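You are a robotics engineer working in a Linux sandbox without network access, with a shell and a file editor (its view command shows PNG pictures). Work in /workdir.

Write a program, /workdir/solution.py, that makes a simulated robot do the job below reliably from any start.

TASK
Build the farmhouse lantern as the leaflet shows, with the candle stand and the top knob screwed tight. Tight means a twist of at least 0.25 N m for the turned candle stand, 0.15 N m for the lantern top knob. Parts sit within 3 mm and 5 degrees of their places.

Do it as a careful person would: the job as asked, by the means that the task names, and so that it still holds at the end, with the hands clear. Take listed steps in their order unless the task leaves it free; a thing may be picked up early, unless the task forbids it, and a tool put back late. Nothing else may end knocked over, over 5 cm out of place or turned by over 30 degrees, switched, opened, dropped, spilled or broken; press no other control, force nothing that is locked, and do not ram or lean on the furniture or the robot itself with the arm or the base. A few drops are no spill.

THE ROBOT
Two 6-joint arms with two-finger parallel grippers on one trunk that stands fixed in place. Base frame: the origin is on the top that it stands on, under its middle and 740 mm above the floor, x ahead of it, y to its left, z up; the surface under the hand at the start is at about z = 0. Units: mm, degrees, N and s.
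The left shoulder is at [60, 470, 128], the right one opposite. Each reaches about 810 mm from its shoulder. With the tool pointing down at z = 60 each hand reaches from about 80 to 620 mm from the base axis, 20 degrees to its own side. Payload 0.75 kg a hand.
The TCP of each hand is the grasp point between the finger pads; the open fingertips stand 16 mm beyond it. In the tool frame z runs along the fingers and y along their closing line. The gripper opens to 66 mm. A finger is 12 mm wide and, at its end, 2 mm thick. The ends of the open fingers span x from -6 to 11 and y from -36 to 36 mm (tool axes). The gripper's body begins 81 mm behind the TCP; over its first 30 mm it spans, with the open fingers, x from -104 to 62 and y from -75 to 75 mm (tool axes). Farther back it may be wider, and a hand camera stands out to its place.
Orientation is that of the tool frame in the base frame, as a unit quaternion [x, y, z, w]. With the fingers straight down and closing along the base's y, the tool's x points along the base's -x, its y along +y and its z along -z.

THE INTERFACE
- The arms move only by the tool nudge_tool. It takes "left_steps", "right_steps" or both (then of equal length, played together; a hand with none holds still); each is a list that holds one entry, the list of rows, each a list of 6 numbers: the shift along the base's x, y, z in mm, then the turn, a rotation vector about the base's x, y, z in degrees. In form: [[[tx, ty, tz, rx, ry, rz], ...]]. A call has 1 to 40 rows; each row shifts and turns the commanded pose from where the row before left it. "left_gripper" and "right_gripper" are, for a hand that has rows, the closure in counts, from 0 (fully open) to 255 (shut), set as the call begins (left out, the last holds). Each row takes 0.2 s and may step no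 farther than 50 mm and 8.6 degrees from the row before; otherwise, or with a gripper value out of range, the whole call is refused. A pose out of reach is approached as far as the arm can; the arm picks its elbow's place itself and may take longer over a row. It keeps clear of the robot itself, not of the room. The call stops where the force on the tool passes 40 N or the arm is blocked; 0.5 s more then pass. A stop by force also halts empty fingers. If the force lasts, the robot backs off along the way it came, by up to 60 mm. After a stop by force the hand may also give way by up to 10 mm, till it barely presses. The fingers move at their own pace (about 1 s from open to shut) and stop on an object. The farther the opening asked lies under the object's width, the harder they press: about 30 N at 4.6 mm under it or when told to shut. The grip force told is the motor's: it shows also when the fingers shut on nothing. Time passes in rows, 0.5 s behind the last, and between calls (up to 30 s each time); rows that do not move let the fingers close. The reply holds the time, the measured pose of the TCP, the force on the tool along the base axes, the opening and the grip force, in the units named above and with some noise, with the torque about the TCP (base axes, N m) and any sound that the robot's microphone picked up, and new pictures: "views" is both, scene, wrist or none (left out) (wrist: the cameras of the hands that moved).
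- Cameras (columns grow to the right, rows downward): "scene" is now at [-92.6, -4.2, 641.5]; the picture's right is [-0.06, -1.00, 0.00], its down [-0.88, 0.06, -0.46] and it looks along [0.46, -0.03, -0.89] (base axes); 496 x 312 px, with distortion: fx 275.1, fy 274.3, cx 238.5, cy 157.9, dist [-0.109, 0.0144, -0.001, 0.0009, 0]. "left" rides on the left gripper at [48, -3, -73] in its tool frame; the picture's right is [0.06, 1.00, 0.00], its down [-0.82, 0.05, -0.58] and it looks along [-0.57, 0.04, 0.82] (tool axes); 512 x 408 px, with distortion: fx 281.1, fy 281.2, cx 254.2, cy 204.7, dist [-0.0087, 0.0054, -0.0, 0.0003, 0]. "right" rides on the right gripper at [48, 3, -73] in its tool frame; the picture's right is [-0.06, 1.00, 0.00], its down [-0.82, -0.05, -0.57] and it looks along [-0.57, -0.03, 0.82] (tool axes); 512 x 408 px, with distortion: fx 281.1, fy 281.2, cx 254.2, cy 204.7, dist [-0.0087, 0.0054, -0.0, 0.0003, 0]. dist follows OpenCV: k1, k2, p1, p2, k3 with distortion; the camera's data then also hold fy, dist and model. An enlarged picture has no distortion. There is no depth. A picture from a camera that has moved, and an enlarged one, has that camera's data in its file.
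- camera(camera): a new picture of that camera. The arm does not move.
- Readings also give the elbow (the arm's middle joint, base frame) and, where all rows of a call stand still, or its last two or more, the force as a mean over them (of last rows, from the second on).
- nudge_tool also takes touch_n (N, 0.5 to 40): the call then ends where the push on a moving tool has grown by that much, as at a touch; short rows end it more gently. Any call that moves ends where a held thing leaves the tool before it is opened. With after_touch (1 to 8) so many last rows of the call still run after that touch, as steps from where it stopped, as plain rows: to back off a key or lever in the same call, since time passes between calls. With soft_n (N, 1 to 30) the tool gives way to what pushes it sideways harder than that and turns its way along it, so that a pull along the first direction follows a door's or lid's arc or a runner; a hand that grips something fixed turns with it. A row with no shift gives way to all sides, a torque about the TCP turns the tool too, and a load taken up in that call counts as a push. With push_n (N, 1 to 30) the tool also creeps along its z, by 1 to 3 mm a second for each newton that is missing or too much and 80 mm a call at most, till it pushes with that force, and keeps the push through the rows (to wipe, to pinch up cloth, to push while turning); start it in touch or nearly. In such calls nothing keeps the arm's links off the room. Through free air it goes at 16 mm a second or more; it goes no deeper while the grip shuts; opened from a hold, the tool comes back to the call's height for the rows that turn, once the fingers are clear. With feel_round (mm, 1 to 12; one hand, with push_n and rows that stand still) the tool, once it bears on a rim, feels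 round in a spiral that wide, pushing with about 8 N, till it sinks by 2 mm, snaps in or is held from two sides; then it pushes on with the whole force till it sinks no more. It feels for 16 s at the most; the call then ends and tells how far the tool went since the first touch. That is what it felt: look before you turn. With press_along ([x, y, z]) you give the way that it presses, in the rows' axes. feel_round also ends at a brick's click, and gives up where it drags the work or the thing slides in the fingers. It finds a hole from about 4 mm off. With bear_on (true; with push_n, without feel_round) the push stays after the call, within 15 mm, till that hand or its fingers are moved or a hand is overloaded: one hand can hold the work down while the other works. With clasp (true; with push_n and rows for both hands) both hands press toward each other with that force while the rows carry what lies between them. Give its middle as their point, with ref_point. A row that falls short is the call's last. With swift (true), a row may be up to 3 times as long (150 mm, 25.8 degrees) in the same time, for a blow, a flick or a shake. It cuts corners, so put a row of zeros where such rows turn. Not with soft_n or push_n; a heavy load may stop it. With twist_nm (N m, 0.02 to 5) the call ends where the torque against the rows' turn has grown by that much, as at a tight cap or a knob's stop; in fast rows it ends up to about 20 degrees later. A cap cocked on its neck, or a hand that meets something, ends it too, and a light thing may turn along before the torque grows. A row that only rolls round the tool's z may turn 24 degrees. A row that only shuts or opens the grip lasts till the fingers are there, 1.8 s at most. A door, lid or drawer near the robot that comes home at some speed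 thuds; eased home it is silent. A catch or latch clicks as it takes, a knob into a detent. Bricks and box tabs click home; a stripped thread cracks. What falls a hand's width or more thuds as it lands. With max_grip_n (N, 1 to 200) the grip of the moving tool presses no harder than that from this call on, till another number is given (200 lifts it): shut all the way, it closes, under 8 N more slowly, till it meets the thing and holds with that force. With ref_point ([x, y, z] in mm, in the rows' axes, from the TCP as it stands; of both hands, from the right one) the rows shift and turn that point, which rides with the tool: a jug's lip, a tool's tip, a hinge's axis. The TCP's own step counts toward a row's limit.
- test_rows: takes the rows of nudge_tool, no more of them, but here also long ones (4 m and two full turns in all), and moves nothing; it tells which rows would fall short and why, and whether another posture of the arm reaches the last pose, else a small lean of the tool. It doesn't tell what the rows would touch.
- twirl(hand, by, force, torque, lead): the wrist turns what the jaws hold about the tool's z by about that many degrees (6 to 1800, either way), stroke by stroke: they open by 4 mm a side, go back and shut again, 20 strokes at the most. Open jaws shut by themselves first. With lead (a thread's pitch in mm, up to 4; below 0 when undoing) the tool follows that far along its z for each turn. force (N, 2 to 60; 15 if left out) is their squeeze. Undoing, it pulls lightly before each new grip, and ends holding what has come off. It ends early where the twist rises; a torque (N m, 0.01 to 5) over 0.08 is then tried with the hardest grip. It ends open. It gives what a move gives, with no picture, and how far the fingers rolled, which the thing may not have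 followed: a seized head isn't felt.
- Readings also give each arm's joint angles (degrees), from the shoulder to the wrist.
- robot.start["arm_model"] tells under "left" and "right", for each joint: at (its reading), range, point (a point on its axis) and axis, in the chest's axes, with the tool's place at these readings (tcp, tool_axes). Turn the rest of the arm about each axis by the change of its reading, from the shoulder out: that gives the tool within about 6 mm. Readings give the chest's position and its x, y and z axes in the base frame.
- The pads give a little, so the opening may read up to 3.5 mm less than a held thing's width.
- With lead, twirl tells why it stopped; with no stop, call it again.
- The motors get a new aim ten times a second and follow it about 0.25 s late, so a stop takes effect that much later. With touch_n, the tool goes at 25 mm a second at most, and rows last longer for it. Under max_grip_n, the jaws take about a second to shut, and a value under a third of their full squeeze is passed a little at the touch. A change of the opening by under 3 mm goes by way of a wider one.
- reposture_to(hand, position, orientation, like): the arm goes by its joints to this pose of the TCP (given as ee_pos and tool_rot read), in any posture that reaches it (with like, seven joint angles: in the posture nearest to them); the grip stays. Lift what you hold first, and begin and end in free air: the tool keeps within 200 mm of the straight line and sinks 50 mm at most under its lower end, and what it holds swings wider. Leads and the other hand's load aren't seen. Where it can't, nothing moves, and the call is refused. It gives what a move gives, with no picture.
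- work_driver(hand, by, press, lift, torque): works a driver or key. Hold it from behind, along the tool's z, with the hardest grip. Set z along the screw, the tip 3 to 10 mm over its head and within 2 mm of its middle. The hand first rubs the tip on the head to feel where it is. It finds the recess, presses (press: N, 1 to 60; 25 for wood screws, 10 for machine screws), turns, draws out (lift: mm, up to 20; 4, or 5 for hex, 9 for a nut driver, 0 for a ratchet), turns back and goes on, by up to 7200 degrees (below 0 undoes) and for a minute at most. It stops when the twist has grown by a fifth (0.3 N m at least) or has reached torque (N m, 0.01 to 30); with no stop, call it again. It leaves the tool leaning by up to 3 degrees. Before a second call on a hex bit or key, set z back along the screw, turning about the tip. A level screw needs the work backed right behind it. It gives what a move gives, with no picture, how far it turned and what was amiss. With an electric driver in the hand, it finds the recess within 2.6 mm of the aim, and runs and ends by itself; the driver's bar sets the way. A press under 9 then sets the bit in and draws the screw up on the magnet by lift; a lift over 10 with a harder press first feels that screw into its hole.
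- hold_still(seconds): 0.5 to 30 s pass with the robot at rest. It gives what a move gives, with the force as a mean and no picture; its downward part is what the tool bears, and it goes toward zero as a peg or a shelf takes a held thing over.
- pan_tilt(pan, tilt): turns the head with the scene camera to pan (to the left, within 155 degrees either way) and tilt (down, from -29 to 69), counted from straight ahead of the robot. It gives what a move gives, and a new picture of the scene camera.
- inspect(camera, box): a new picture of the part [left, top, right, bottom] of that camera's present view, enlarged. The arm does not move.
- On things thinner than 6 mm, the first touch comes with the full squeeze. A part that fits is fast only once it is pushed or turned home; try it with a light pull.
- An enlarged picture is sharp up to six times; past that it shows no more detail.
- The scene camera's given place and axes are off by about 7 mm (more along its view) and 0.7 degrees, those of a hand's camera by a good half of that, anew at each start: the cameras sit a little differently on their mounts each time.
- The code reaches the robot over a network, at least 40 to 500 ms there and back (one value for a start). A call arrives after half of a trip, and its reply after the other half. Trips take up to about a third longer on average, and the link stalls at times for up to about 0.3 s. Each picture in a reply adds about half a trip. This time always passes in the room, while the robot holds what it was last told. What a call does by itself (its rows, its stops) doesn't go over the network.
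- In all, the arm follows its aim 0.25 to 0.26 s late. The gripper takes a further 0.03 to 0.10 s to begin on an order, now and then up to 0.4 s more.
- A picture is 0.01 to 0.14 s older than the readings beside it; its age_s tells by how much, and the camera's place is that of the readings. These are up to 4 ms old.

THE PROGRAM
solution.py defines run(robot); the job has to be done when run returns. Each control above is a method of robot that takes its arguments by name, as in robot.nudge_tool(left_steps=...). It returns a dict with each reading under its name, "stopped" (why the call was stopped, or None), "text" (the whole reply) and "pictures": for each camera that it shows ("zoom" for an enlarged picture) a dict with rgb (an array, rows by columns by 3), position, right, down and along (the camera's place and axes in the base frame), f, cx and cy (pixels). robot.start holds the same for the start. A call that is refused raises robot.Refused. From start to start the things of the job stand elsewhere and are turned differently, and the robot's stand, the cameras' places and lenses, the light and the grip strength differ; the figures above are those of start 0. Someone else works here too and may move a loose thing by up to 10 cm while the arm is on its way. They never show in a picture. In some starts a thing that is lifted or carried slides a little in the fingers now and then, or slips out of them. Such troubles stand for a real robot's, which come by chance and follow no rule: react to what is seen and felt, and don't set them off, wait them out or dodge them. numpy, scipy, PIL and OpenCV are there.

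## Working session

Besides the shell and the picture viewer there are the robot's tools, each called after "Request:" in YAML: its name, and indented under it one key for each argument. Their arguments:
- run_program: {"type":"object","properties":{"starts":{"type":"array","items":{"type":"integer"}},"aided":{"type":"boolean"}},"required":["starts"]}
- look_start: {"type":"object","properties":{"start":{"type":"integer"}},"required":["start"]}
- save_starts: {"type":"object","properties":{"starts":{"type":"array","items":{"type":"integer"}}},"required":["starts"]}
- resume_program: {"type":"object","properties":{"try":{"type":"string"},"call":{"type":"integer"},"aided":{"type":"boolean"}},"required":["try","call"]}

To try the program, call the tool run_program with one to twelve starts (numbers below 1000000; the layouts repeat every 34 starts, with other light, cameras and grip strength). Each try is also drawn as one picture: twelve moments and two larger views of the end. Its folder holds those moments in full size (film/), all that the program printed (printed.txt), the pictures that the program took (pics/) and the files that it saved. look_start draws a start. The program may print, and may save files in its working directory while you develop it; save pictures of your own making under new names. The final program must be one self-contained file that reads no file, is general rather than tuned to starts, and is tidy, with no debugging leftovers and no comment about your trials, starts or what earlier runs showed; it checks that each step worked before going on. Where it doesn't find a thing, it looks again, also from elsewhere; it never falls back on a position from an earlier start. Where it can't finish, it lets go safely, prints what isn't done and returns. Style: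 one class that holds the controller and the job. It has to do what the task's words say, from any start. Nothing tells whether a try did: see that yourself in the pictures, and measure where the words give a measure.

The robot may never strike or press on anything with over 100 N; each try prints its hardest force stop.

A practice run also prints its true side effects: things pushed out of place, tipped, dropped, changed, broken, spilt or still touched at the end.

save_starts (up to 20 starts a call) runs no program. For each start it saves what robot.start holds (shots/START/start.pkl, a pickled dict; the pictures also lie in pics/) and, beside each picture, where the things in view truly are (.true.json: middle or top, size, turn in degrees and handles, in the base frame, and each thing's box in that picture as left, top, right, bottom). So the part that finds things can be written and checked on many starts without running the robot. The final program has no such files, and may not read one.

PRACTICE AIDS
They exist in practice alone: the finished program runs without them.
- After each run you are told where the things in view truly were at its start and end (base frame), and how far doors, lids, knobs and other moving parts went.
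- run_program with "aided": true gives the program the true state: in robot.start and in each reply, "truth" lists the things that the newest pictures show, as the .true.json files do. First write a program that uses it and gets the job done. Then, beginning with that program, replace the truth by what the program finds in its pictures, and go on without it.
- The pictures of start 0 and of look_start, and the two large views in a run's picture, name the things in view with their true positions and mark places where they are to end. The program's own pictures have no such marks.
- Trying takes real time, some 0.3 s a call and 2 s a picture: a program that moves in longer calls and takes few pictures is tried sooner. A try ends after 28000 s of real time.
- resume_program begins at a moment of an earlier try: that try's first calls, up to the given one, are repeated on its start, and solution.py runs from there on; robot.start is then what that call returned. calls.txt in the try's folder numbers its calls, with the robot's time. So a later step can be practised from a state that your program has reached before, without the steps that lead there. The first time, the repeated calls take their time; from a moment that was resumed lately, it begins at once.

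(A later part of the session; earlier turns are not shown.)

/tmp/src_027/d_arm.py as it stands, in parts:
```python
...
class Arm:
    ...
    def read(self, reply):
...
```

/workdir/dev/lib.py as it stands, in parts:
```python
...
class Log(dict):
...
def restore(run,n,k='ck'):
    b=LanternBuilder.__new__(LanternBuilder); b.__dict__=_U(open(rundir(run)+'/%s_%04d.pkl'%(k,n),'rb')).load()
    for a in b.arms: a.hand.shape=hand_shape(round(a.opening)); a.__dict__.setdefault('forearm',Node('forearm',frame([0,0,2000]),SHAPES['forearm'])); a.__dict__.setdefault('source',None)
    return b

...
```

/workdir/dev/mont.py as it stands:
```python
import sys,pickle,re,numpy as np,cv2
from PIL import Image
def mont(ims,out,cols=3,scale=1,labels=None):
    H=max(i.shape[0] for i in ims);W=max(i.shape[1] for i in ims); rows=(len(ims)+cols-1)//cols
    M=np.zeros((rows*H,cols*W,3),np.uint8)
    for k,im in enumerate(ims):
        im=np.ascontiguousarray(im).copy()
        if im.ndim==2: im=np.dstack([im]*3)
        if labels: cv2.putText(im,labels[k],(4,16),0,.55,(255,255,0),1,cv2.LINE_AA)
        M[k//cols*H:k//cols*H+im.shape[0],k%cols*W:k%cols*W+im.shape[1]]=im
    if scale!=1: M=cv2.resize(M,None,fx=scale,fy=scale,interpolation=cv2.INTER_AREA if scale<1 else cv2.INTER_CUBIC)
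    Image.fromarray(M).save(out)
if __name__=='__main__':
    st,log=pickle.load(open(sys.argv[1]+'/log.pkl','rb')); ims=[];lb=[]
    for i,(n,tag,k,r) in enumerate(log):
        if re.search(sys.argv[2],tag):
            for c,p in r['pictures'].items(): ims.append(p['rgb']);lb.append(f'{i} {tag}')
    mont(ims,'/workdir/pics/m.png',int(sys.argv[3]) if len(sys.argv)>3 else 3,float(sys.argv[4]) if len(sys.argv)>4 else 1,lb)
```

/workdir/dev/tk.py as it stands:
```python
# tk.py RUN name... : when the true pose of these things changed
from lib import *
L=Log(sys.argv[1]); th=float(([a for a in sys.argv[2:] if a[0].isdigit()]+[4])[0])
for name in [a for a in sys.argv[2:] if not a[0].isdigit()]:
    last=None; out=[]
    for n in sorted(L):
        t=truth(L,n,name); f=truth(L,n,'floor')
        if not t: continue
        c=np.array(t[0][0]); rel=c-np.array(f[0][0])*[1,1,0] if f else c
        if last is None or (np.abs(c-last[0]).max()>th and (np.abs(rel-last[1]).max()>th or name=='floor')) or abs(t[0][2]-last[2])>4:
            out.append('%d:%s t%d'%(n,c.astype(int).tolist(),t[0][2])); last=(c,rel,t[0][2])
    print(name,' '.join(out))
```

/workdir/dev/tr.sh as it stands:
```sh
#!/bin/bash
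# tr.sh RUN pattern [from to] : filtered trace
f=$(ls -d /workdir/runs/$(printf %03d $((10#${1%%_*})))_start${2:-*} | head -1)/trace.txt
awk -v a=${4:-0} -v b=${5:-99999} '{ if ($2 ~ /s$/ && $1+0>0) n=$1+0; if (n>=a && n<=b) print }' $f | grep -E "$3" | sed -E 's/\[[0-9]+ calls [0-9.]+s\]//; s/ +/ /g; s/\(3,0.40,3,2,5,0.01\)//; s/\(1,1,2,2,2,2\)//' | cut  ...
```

```bash
cd /workdir && W=260 dev/tr.sh 27 5 'survey|scout|MISHAP|sight_part . chim|sight_part .* knob|sight_part .* chimney' ; python3 dev/tk.py 027_5 chimney knob | cut -c1-200; W=260 dev/tr.sh 27 6 'survey|scout|MISHAP' ; cd dev; python3 - <<'EOF'
from lib import *
L=Log('027_6'); last=[]
for n in sorted(L):
    if n>420: break
    t=[(o['centre'],o['yaw'],o['tilt']) for o in L[n][2].get('truth') or [] if o['name']=='lantern rib' and o['centre'][2]<20]
    new=[x for x in t if x not in last]
    if new: print(n,L[n][0],new)
    last+=new
EOF
```

```text
 14 7s survey 0 58 -> rib[327. 326. 12.]/90 rib[324. 374. 12.]/90 rib[337. 420. 12.]/90 rib[334. 469. 12.]/90 stan[ 393. -316. 31.]/0 roof[ 293. -264. 13.]/0 bloc[ 347. -157. 13.]/0 voti[421. -70. 29.]/0 dish[ 455. -173. 12.]/0 chim[ 229. -417. 31.]/0 ring[ 60
 59 169s scout -> rib[327. 326. 12.]/90 rib[324. 374. 12.]/90 rib[337. 420. 12.]/90 rib[334. 469. 12.]/90 stan[ 393. -316. 31.]/0 roof[ 293. -264. 13.]/0 bloc[ 347. -157. 13.]/0 voti[421. -70. 29.]/0 dish[ 455. -173. 12.]/0 chim[ 229. -417. 31.]/0 ring[ 601. -
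 233 533s sight_part right chimney 20 MISHAP the chimney is not where it was r:chi 0.36/344
 233 533s pick right chimney [ 0. 3.7 55.9] MISHAP the chimney is not where it was 
 233 533s work_on chimney MISHAP the chimney is not where it was 
 250 539s resurvey -> rib[327. 326. 12.]/90 rib[324. 374. 12.]/90 rib[337. 420. 12.]/90 rib[334. 469. 12.]/90 roof[ 293. -264. 13.]/0 bloc[ 347. -157. 13.]/0 bead[ 539. -434. 10.]/0 chim[ 204. -461. 31.]/0 ring[ 601. -235. 7.]/0 knob[246. 592. 16.]/88 MISSING 
 250 539s scout -> rib[327. 326. 12.]/90 rib[324. 374. 12.]/90 rib[337. 420. 12.]/90 rib[334. 469. 12.]/90 roof[ 293. -264. 13.]/0 bloc[ 347. -157. 13.]/0 bead[ 539. -434. 10.]/0 chim[ 204. -461. 31.]/0 ring[ 601. -235. 7.]/0 knob[246. 592. 16.]/88 MISSING []
 253 571s sight_part right chimney 20 -> . moved [ 4.8 -0.3 0.6 0. 0.5 0. ] r:chi 0.85/282 like 0.32
 255 574s sight_part right chimney 4 (.) -> . moved [ 0.3 -0.1 -0.3 -0. -0.1 0. ] r:chi 0.93/282 like 0.33
 269 611s sight_part left chimney 20 -> . moved [-0.6 -0.3 -0.2 -0.3 -0.4 -0. ] l:chi 0.92/344 like 0.35
 271 614s sight_part left chimney 4 (.) -> . moved [-0. 0. -0.1 0.1 0.1 -0. ] l:chi 0.96/344 like 0.31
 599 1234s sight_part left knob 20 MISHAP the knob is not where it was l:kno 0.53/158
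 599 1234s pick left knob [-5.4 0. 33.1] MISHAP the knob is not where it was 
 599 1234s work_on knob MISHAP the knob is not where it was 
 631 1260s resurvey -> knob[234. 575. 16.]/88 MISSING []
 631 1260s scout -> knob[234. 575. 16.]/88 MISSING []
 632 1260s work_on knob MISHAP no hand can take the knob to its place 
 657 1260s resurvey -> knob[226. 563. 20.]/0 MISSING []
 657 1260s scout -> knob[226. 563. 20.]/0 MISSING []
 661 1300s sight_part left knob 20 -> . moved [-4.6 -5.1 1.4 0.2 -0.1 0. ] l:kno 0.91/160 like 0.07
 663 1303s sight_part left knob 4 (.) -> . moved [ 0.1 0.3 -0.3 0.3 0.2 0.1] l:kno 0.97/146 like 0.04
 699 1357s sight_part left knob 5 -> . moved [-1.9 -0.1 0.7 0.6 -0. -0. ] l:kno 1.00/152 like 0.41
 708 1381s sight_part left knob 5 -> . moved [-1.2 0.1 1. 0.6 0. -0. ] l:kno 0.99/155 like 0.42
 717 1405s sight_part left knob 5 -> . moved [-1.1 0.3 0.8 0.7 -0.1 -0. ] l:kno 0.99/154 like 0.41
 726 1428s sight_part left knob 5 -> . moved [-1.1 0.4 1. 0.5 -0. 0. ] l:kno 1.00/154 like 0.43
 736 1454s sight_part left knob 5 -> . moved [-1. 0.3 0.8 0.7 -0. 0. ] l:kno 0.99/152 like 0.45
 746 1480s sight_part left knob 5 -> . moved [-1.4 0.5 0.8 0.6 -0. -0. ] l:kno 0.98/156 like 0.44
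 755 1506s sight_part left knob 5 -> . moved [-1.1 0.2 0.9 0.6 -0. 0. ] l:kno 0.99/154 like 0.45
 764 1532s sight_part left knob 5 -> . moved [-0.8 0.6 0.8 0.7 -0.1 -0. ] l:kno 0.99/154 like 0.38
 773 1558s sight_part left knob 5 -> . moved [-1. 0.4 0.9 0.6 -0.1 0. ] l:kno 0.99/155 like 0.40
 782 1583s sight_part left knob 5 -> . moved [-1.1 0.4 1.2 0.5 -0.1 -0. ] l:kno 1.00/154 like 0.40
 792 1611s sight_part left knob 5 -> . moved [-1. 0.5 1.1 0.7 -0.1 0. ] l:kno 1.00/155 like 0.43
 802 1637s sight_part left knob 5 -> . moved [-1.3 0.5 1.1 0.6 -0.1 0. ] l:kno 0.99/154 like 0.39
 811 1661s sight_part left knob 5 -> . moved [-1.2 0.5 1. 0.6 -0.1 -0. ] l:kno 0.98/154 like 0.40
 820 1686s sight_part left knob 5 -> . moved [-1.4 0.5 0.9 0.6 -0.1 -0. ] l:kno 0.99/154 like 0.40
 829 1711s sight_part left knob 5 -> . moved [-1.3 0.4 1. 0.6 -0.1 0. ] l:kno 1.00/155 like 0.41
 840 1740s sight_part left knob 5 -> . moved [-1.4 0.5 0.9 0.3 -0.1 0. ] l:kno 1.00/150 like 0.41
chimney 0:[237, -417, 31] t0 232:[212, -461, 31] t0 259:[213, -463, 101] t1 261:[159, -4, 50] t1 262:[159, -1, 42] t0 263:[160, 0, 31] t0 275:[161, -1, 96] t1 277:[328, 98, 189] t1 282:[327, 98, 169] 
knob 0:[217, 558, 20] t0 666:[218, 557, 92] t1 668:[308, 89, 298] t3 674:[300, 90, 288] t1 684:[300, 90, 283] t1 685:[300, 90, 278] t1 787:[299, 90, 273] t0
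 14 7s survey 0 58 -> rib[394. 215. 12.]/90 rib[394. 309. 12.]/90 rib[386. 262. 12.]/90 rib[387. 357. 12.]/90 stan[ 457. -437. 31.]/0 roof[ 281. -416. 13.]/0 bloc[ 312. -270. 14.]/0 voti[ 356. -146. 29.]/0 dish[ 456. -268. 12.]/0 chim[ 72. -132. 31.]/0 ring[ 3
 54 142s scout -> rib[394. 215. 12.]/90 rib[394. 309. 12.]/90 rib[386. 262. 12.]/90 rib[387. 357. 12.]/90 stan[ 457. -437. 31.]/0 roof[ 281. -416. 13.]/0 bloc[ 312. -270. 14.]/0 voti[ 356. -146. 29.]/0 dish[ 456. -268. 12.]/0 chim[ 72. -132. 31.]/0 ring[ 312. 
 405 856s sight_part left rib 4 (.) MISHAP the rib is not where it was l:rib 0.36/181
 405 856s pick left rib [-2.1 -8.2 48.7] MISHAP the rib is not where it was 
 405 856s work_on rib MISHAP the rib is not where it was 
 426 861s resurvey -> roof[ 281. -416. 13.]/0 bloc[ 312. -270. 14.]/0 ring[ 312. -557. 7.]/0 knob[188. 173. 20.]/0 bead[ 79. -291. 10.]/0 rib[380. 263. 12.]/90 MISSING []
 426 861s scout -> roof[ 281. -416. 13.]/0 bloc[ 312. -270. 14.]/0 ring[ 312. -557. 7.]/0 knob[188. 173. 20.]/0 bead[ 79. -291. 10.]/0 rib[380. 263. 12.]/90 MISSING []
0 start [([370.0, 366.0, 13.0], -90.0, 90), ([378.0, 319.0, 13.0], -90.0, 90), ([370.0, 272.0, 13.0], -90.0, 90), ([378.0, 225.0, 13.0], -90.0, 90)]
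320 nudge_tool [([370.0, 271.0, 13.0], -90.0, 90)]
364 nudge_tool [([378.0, 318.0, 13.0], -89.0, 90)]
404 nudge_tool [([363.0, 272.0, 13.0], -84.0, 90)]
```

```bash
cd /workdir/dev && python3 - <<'EOF'
from lib import *
np.set_printoptions(precision=1,suppress=True,linewidth=200)
L=Log('027_12'); b=restore('027_12',int(sorted(glob.glob(L.dir+'/ck_*'))[0][-8:-4])); arm=b.right
for n in range(151,159):
    name,k,r=L[n]
    if name!='nudge_tool': print(n,name); continue
    rows=np.array(k['right_steps'][0]); arm.read(r)
    print(n,len(rows),'sum',rows.sum(0),'max',np.abs(rows).max(0),r['time_s'],r['stopped'],arm.joints,r['right_joint angles'],r['right_ee_pos'],np.round(r['right_tool_rot'],3).tolist())
    print('    ',[l for l in r['text'].split('\n') if not l.startswith(('left','right','time_s','chest','head','truth'))])
print(np.array(L[155][1]['right_steps'][0])[::3])
EOF
grep -n "travel right" /workdir/runs/027_start12/trace.txt | sed -n 8,22p | cut -c1-150
```

```text
151 40 sum [  -3.4   -3.   -16.9  -12.1   -2.7 -257.7] max [ 3.1  6.2 25.   2.9  1.7  7.7] 350.3 None [ 51.6  46.2  43.4   3.5  92.2 121.7] [51.6, 46.3, 0.0, 43.4, 3.5, 92.2, 121.7] [393.5, -30.5, 94.9] [0.574, 0.818, -0.015, -0.031]
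     []
152 3 sum [ 2.3  4.5 15.6  0.9  1.8  0.6] max [1.2 2.3 7.8 0.5 0.9 0.3] 351.6 None [ 51.   48.7  37.2   5.2  97.8 121.7] [51.0, 48.7, 0.0, 37.1, 5.2, 97.7, 121.7] [393.3, -30.3, 104.3] [0.575, 0.816, -0.029, -0.047]
     []
153 8 sum [ 1.8  0.5 30.3 -0.3  2.4  0.1] max [ 1.4  0.2 10.4  0.3  1.1  0.1] 353.9 None [ 50.3  60.5  11.5   7.5 114.4 123.1] [50.3, 60.5, 0.0, 11.5, 7.5, 114.3, 123.1] [395.0, -29.0, 119.2] [0.572, 0.816, -0.052, -0.064]
     []
154 inspect
155 40 sum [ -0.1  -1.3   7.9  24.1 -10.2 226.5] max [0.5 0.5 4.7 1.  0.4 5.8] 358.1 None [ 50.1  58.8  12.9   8.4 113.4  56.1] [50.1, 58.8, 0.0, 12.9, 8.4, 113.3, 56.1] [394.9, -27.6, 129.6] [0.026, 0.996, 0.006, -0.081]
     []
156 11 sum [-0.8 -3.1 -4.7  0.8 -2.2 39.5] max [0.9 0.5 4.3 0.3 0.4 5.8] 359.5 None [ 50.5  59.8  11.8   6.4 114.7  35.7] [50.5, 59.9, 0.0, 11.8, 6.4, 114.6, 35.7] [395.2, -31.0, 124.1] [-0.148, 0.986, 0.001, -0.075]
     []
157 inspect
158 25 sum [-165.2 -489.   205.9    1.7  -17.1  -18.9] max [26.4 29.3 18.7  1.5  1.6  2. ] 366.3 None [-22.5 -35.8  98.2   5.8 107.4 -21. ] [-22.5, -35.8, 0.0, 98.1, 5.8, 107.4, -21.0] [228.1, -518.6, 349.9] [-0.006, 0.995, 0.01, 0.101]
     []
[[ 0.1  0.1  0.1  0.3 -0.   1.4]
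 [ 0.2  0.3  0.2  0.9 -0.2  5.8]
 [ 0.2  0.2  0.2  0.9 -0.2  5.8]
 [ 0.1  0.2  0.2  0.8 -0.2  5.8]
 [ 0.1  0.1  0.1  0.8 -0.2  5.8]
 [ 0.1  0.1  0.1  0.7 -0.2  5.8]
 [ 0.  -0.   0.1  0.7 -0.2  5.8]
 [ 0.  -0.1  0.1  0.6 -0.3  5.8]
 [-0.  -0.1  0.1  0.5 -0.3  5.8]
 [-0.1 -0.2  0.   0.5 -0.3  5.8]
 [-0.1 -0.2  0.   0.4 -0.3  5.8]
 [-0.1 -0.3  0.   0.4 -0.3  5.8]
 [-0.2 -0.4 -0.   0.3 -0.3  5.8]
 [-0.2 -0.4 -0.   0.2 -0.4  5.8]]
46:  55   162s travel right [-20.3 -36.4 102.5   3.6 104.5 -19.1] ->  [1 calls 0.0s] [-20.4 -35.4 100.2   4.5 107.2 -18.6]
51:  59   173s travel right [78.6 29.1 74.5  1.6 76.  82.5] 21 ->  [2 calls 0.1s] [78.5 30.1 74.5  1.1 76.4 82.5]
59:  67   191s travel right [ 53.   33.5  66.8   1.3  79.  -91.4] ->  [1 calls 0.2s] [ 53.3  36.2  61.9   1.2  84.8 -90.8]
84:  88   220s travel right [ 34.5   6.4 103.9 -12.5  53.4  43.5] 66 ->  [2 calls 0.1s] [ 35.4   7.5 100.8 -13.8  57.9  44.6]
92:  97   237s travel right [56.5 29.1 69.3 -9.4 63.9 35.3] ->  [1 calls 0.0s] [56.3 29.3 69.1 -9.1 64.  35.1]
121: 122   270s travel right [ 40.5  38.8  57.3  31.7  82.  -87.7] 66 ->  [1 calls 0.1s] [ 40.1  41.1  53.   33.   86.1 -86.2]
130: 133   299s travel right [  52.1   43.1   43.5    1.6   92.6 -136.7] 66 ->  [2 calls 0.2s] [  52.6   46.5   38.     0.7   97.7 -135.8]
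139: 144   332s travel right [  52.    42.7   44.3    1.6   92.1 -135.4] 66 ->  [2 calls 0.1s] [  52.3   45.6   39.9    0.    96.  -135. ]
148: 156   360s travel right [  52.    42.6   44.7    1.6   91.9 -145.3] 66 ->  [2 calls 0.1s] [ 50.5  59.8  11.8   6.4 114.7  35.7]
154: 158   366s travel right [-20.3 -36.4 102.5   3.6 104.5 -19.1] ->  [1 calls 0.6s] [-22.5 -35.8  98.2   5.8 107.4 -21. ]
167: 174   380s travel right [ 43.4  39.   54.   21.5  85.  -85.2] 66 ->  [1 calls 0.1s] [ 43.1  39.7  55.   21.5  84.6 -85.7]
176: 183   406s travel right [ 42.9  41.5  49.7  21.5  89.2 -91.5] 66 ->  [1 calls 0.3s] [ 43.   45.4  43.4  21.5  94.9 -89.1]
185: 193   433s travel right [  46.9   44.3   42.6   11.2   95.  -103. ] 66 ->  [1 calls 0.1s] [  47.1   48.    37.4   11.    99.3 -102.1]
194: 201   457s travel right [  46.5   44.1   43.1   10.9   95.6 -108.4] 66 ->  [1 calls 0.1s] [  46.9   47.4   38.4   10.8   99.8 -107.4]
203: 212   486s travel right [  46.2   42.6   46.    11.    93.8 -106.4] 66 ->  [1 calls 0.1s] [  46.7   47.1   38.2   10.4  100.6 -104.9]
```

```bash
cd /workdir; ls; wc -l src/*.py; diff -rq src /tmp/src_027
```

```text
build.py
dev
pics
runs
shots
solution.py
src
start0
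   247 src/a_geom.py
   113 src/b_parts.py
   349 src/c_vis.py
   158 src/d_arm.py
   590 src/e_job.py
   457 src/f_steps.py
   150 src/g_top.py
  2064 total
Files src/c_vis.py and /tmp/src_027/c_vis.py differ
Files src/e_job.py and /tmp/src_027/e_job.py differ
Files src/f_steps.py and /tmp/src_027/f_steps.py differ
Files src/g_top.py and /tmp/src_027/g_top.py differ
```

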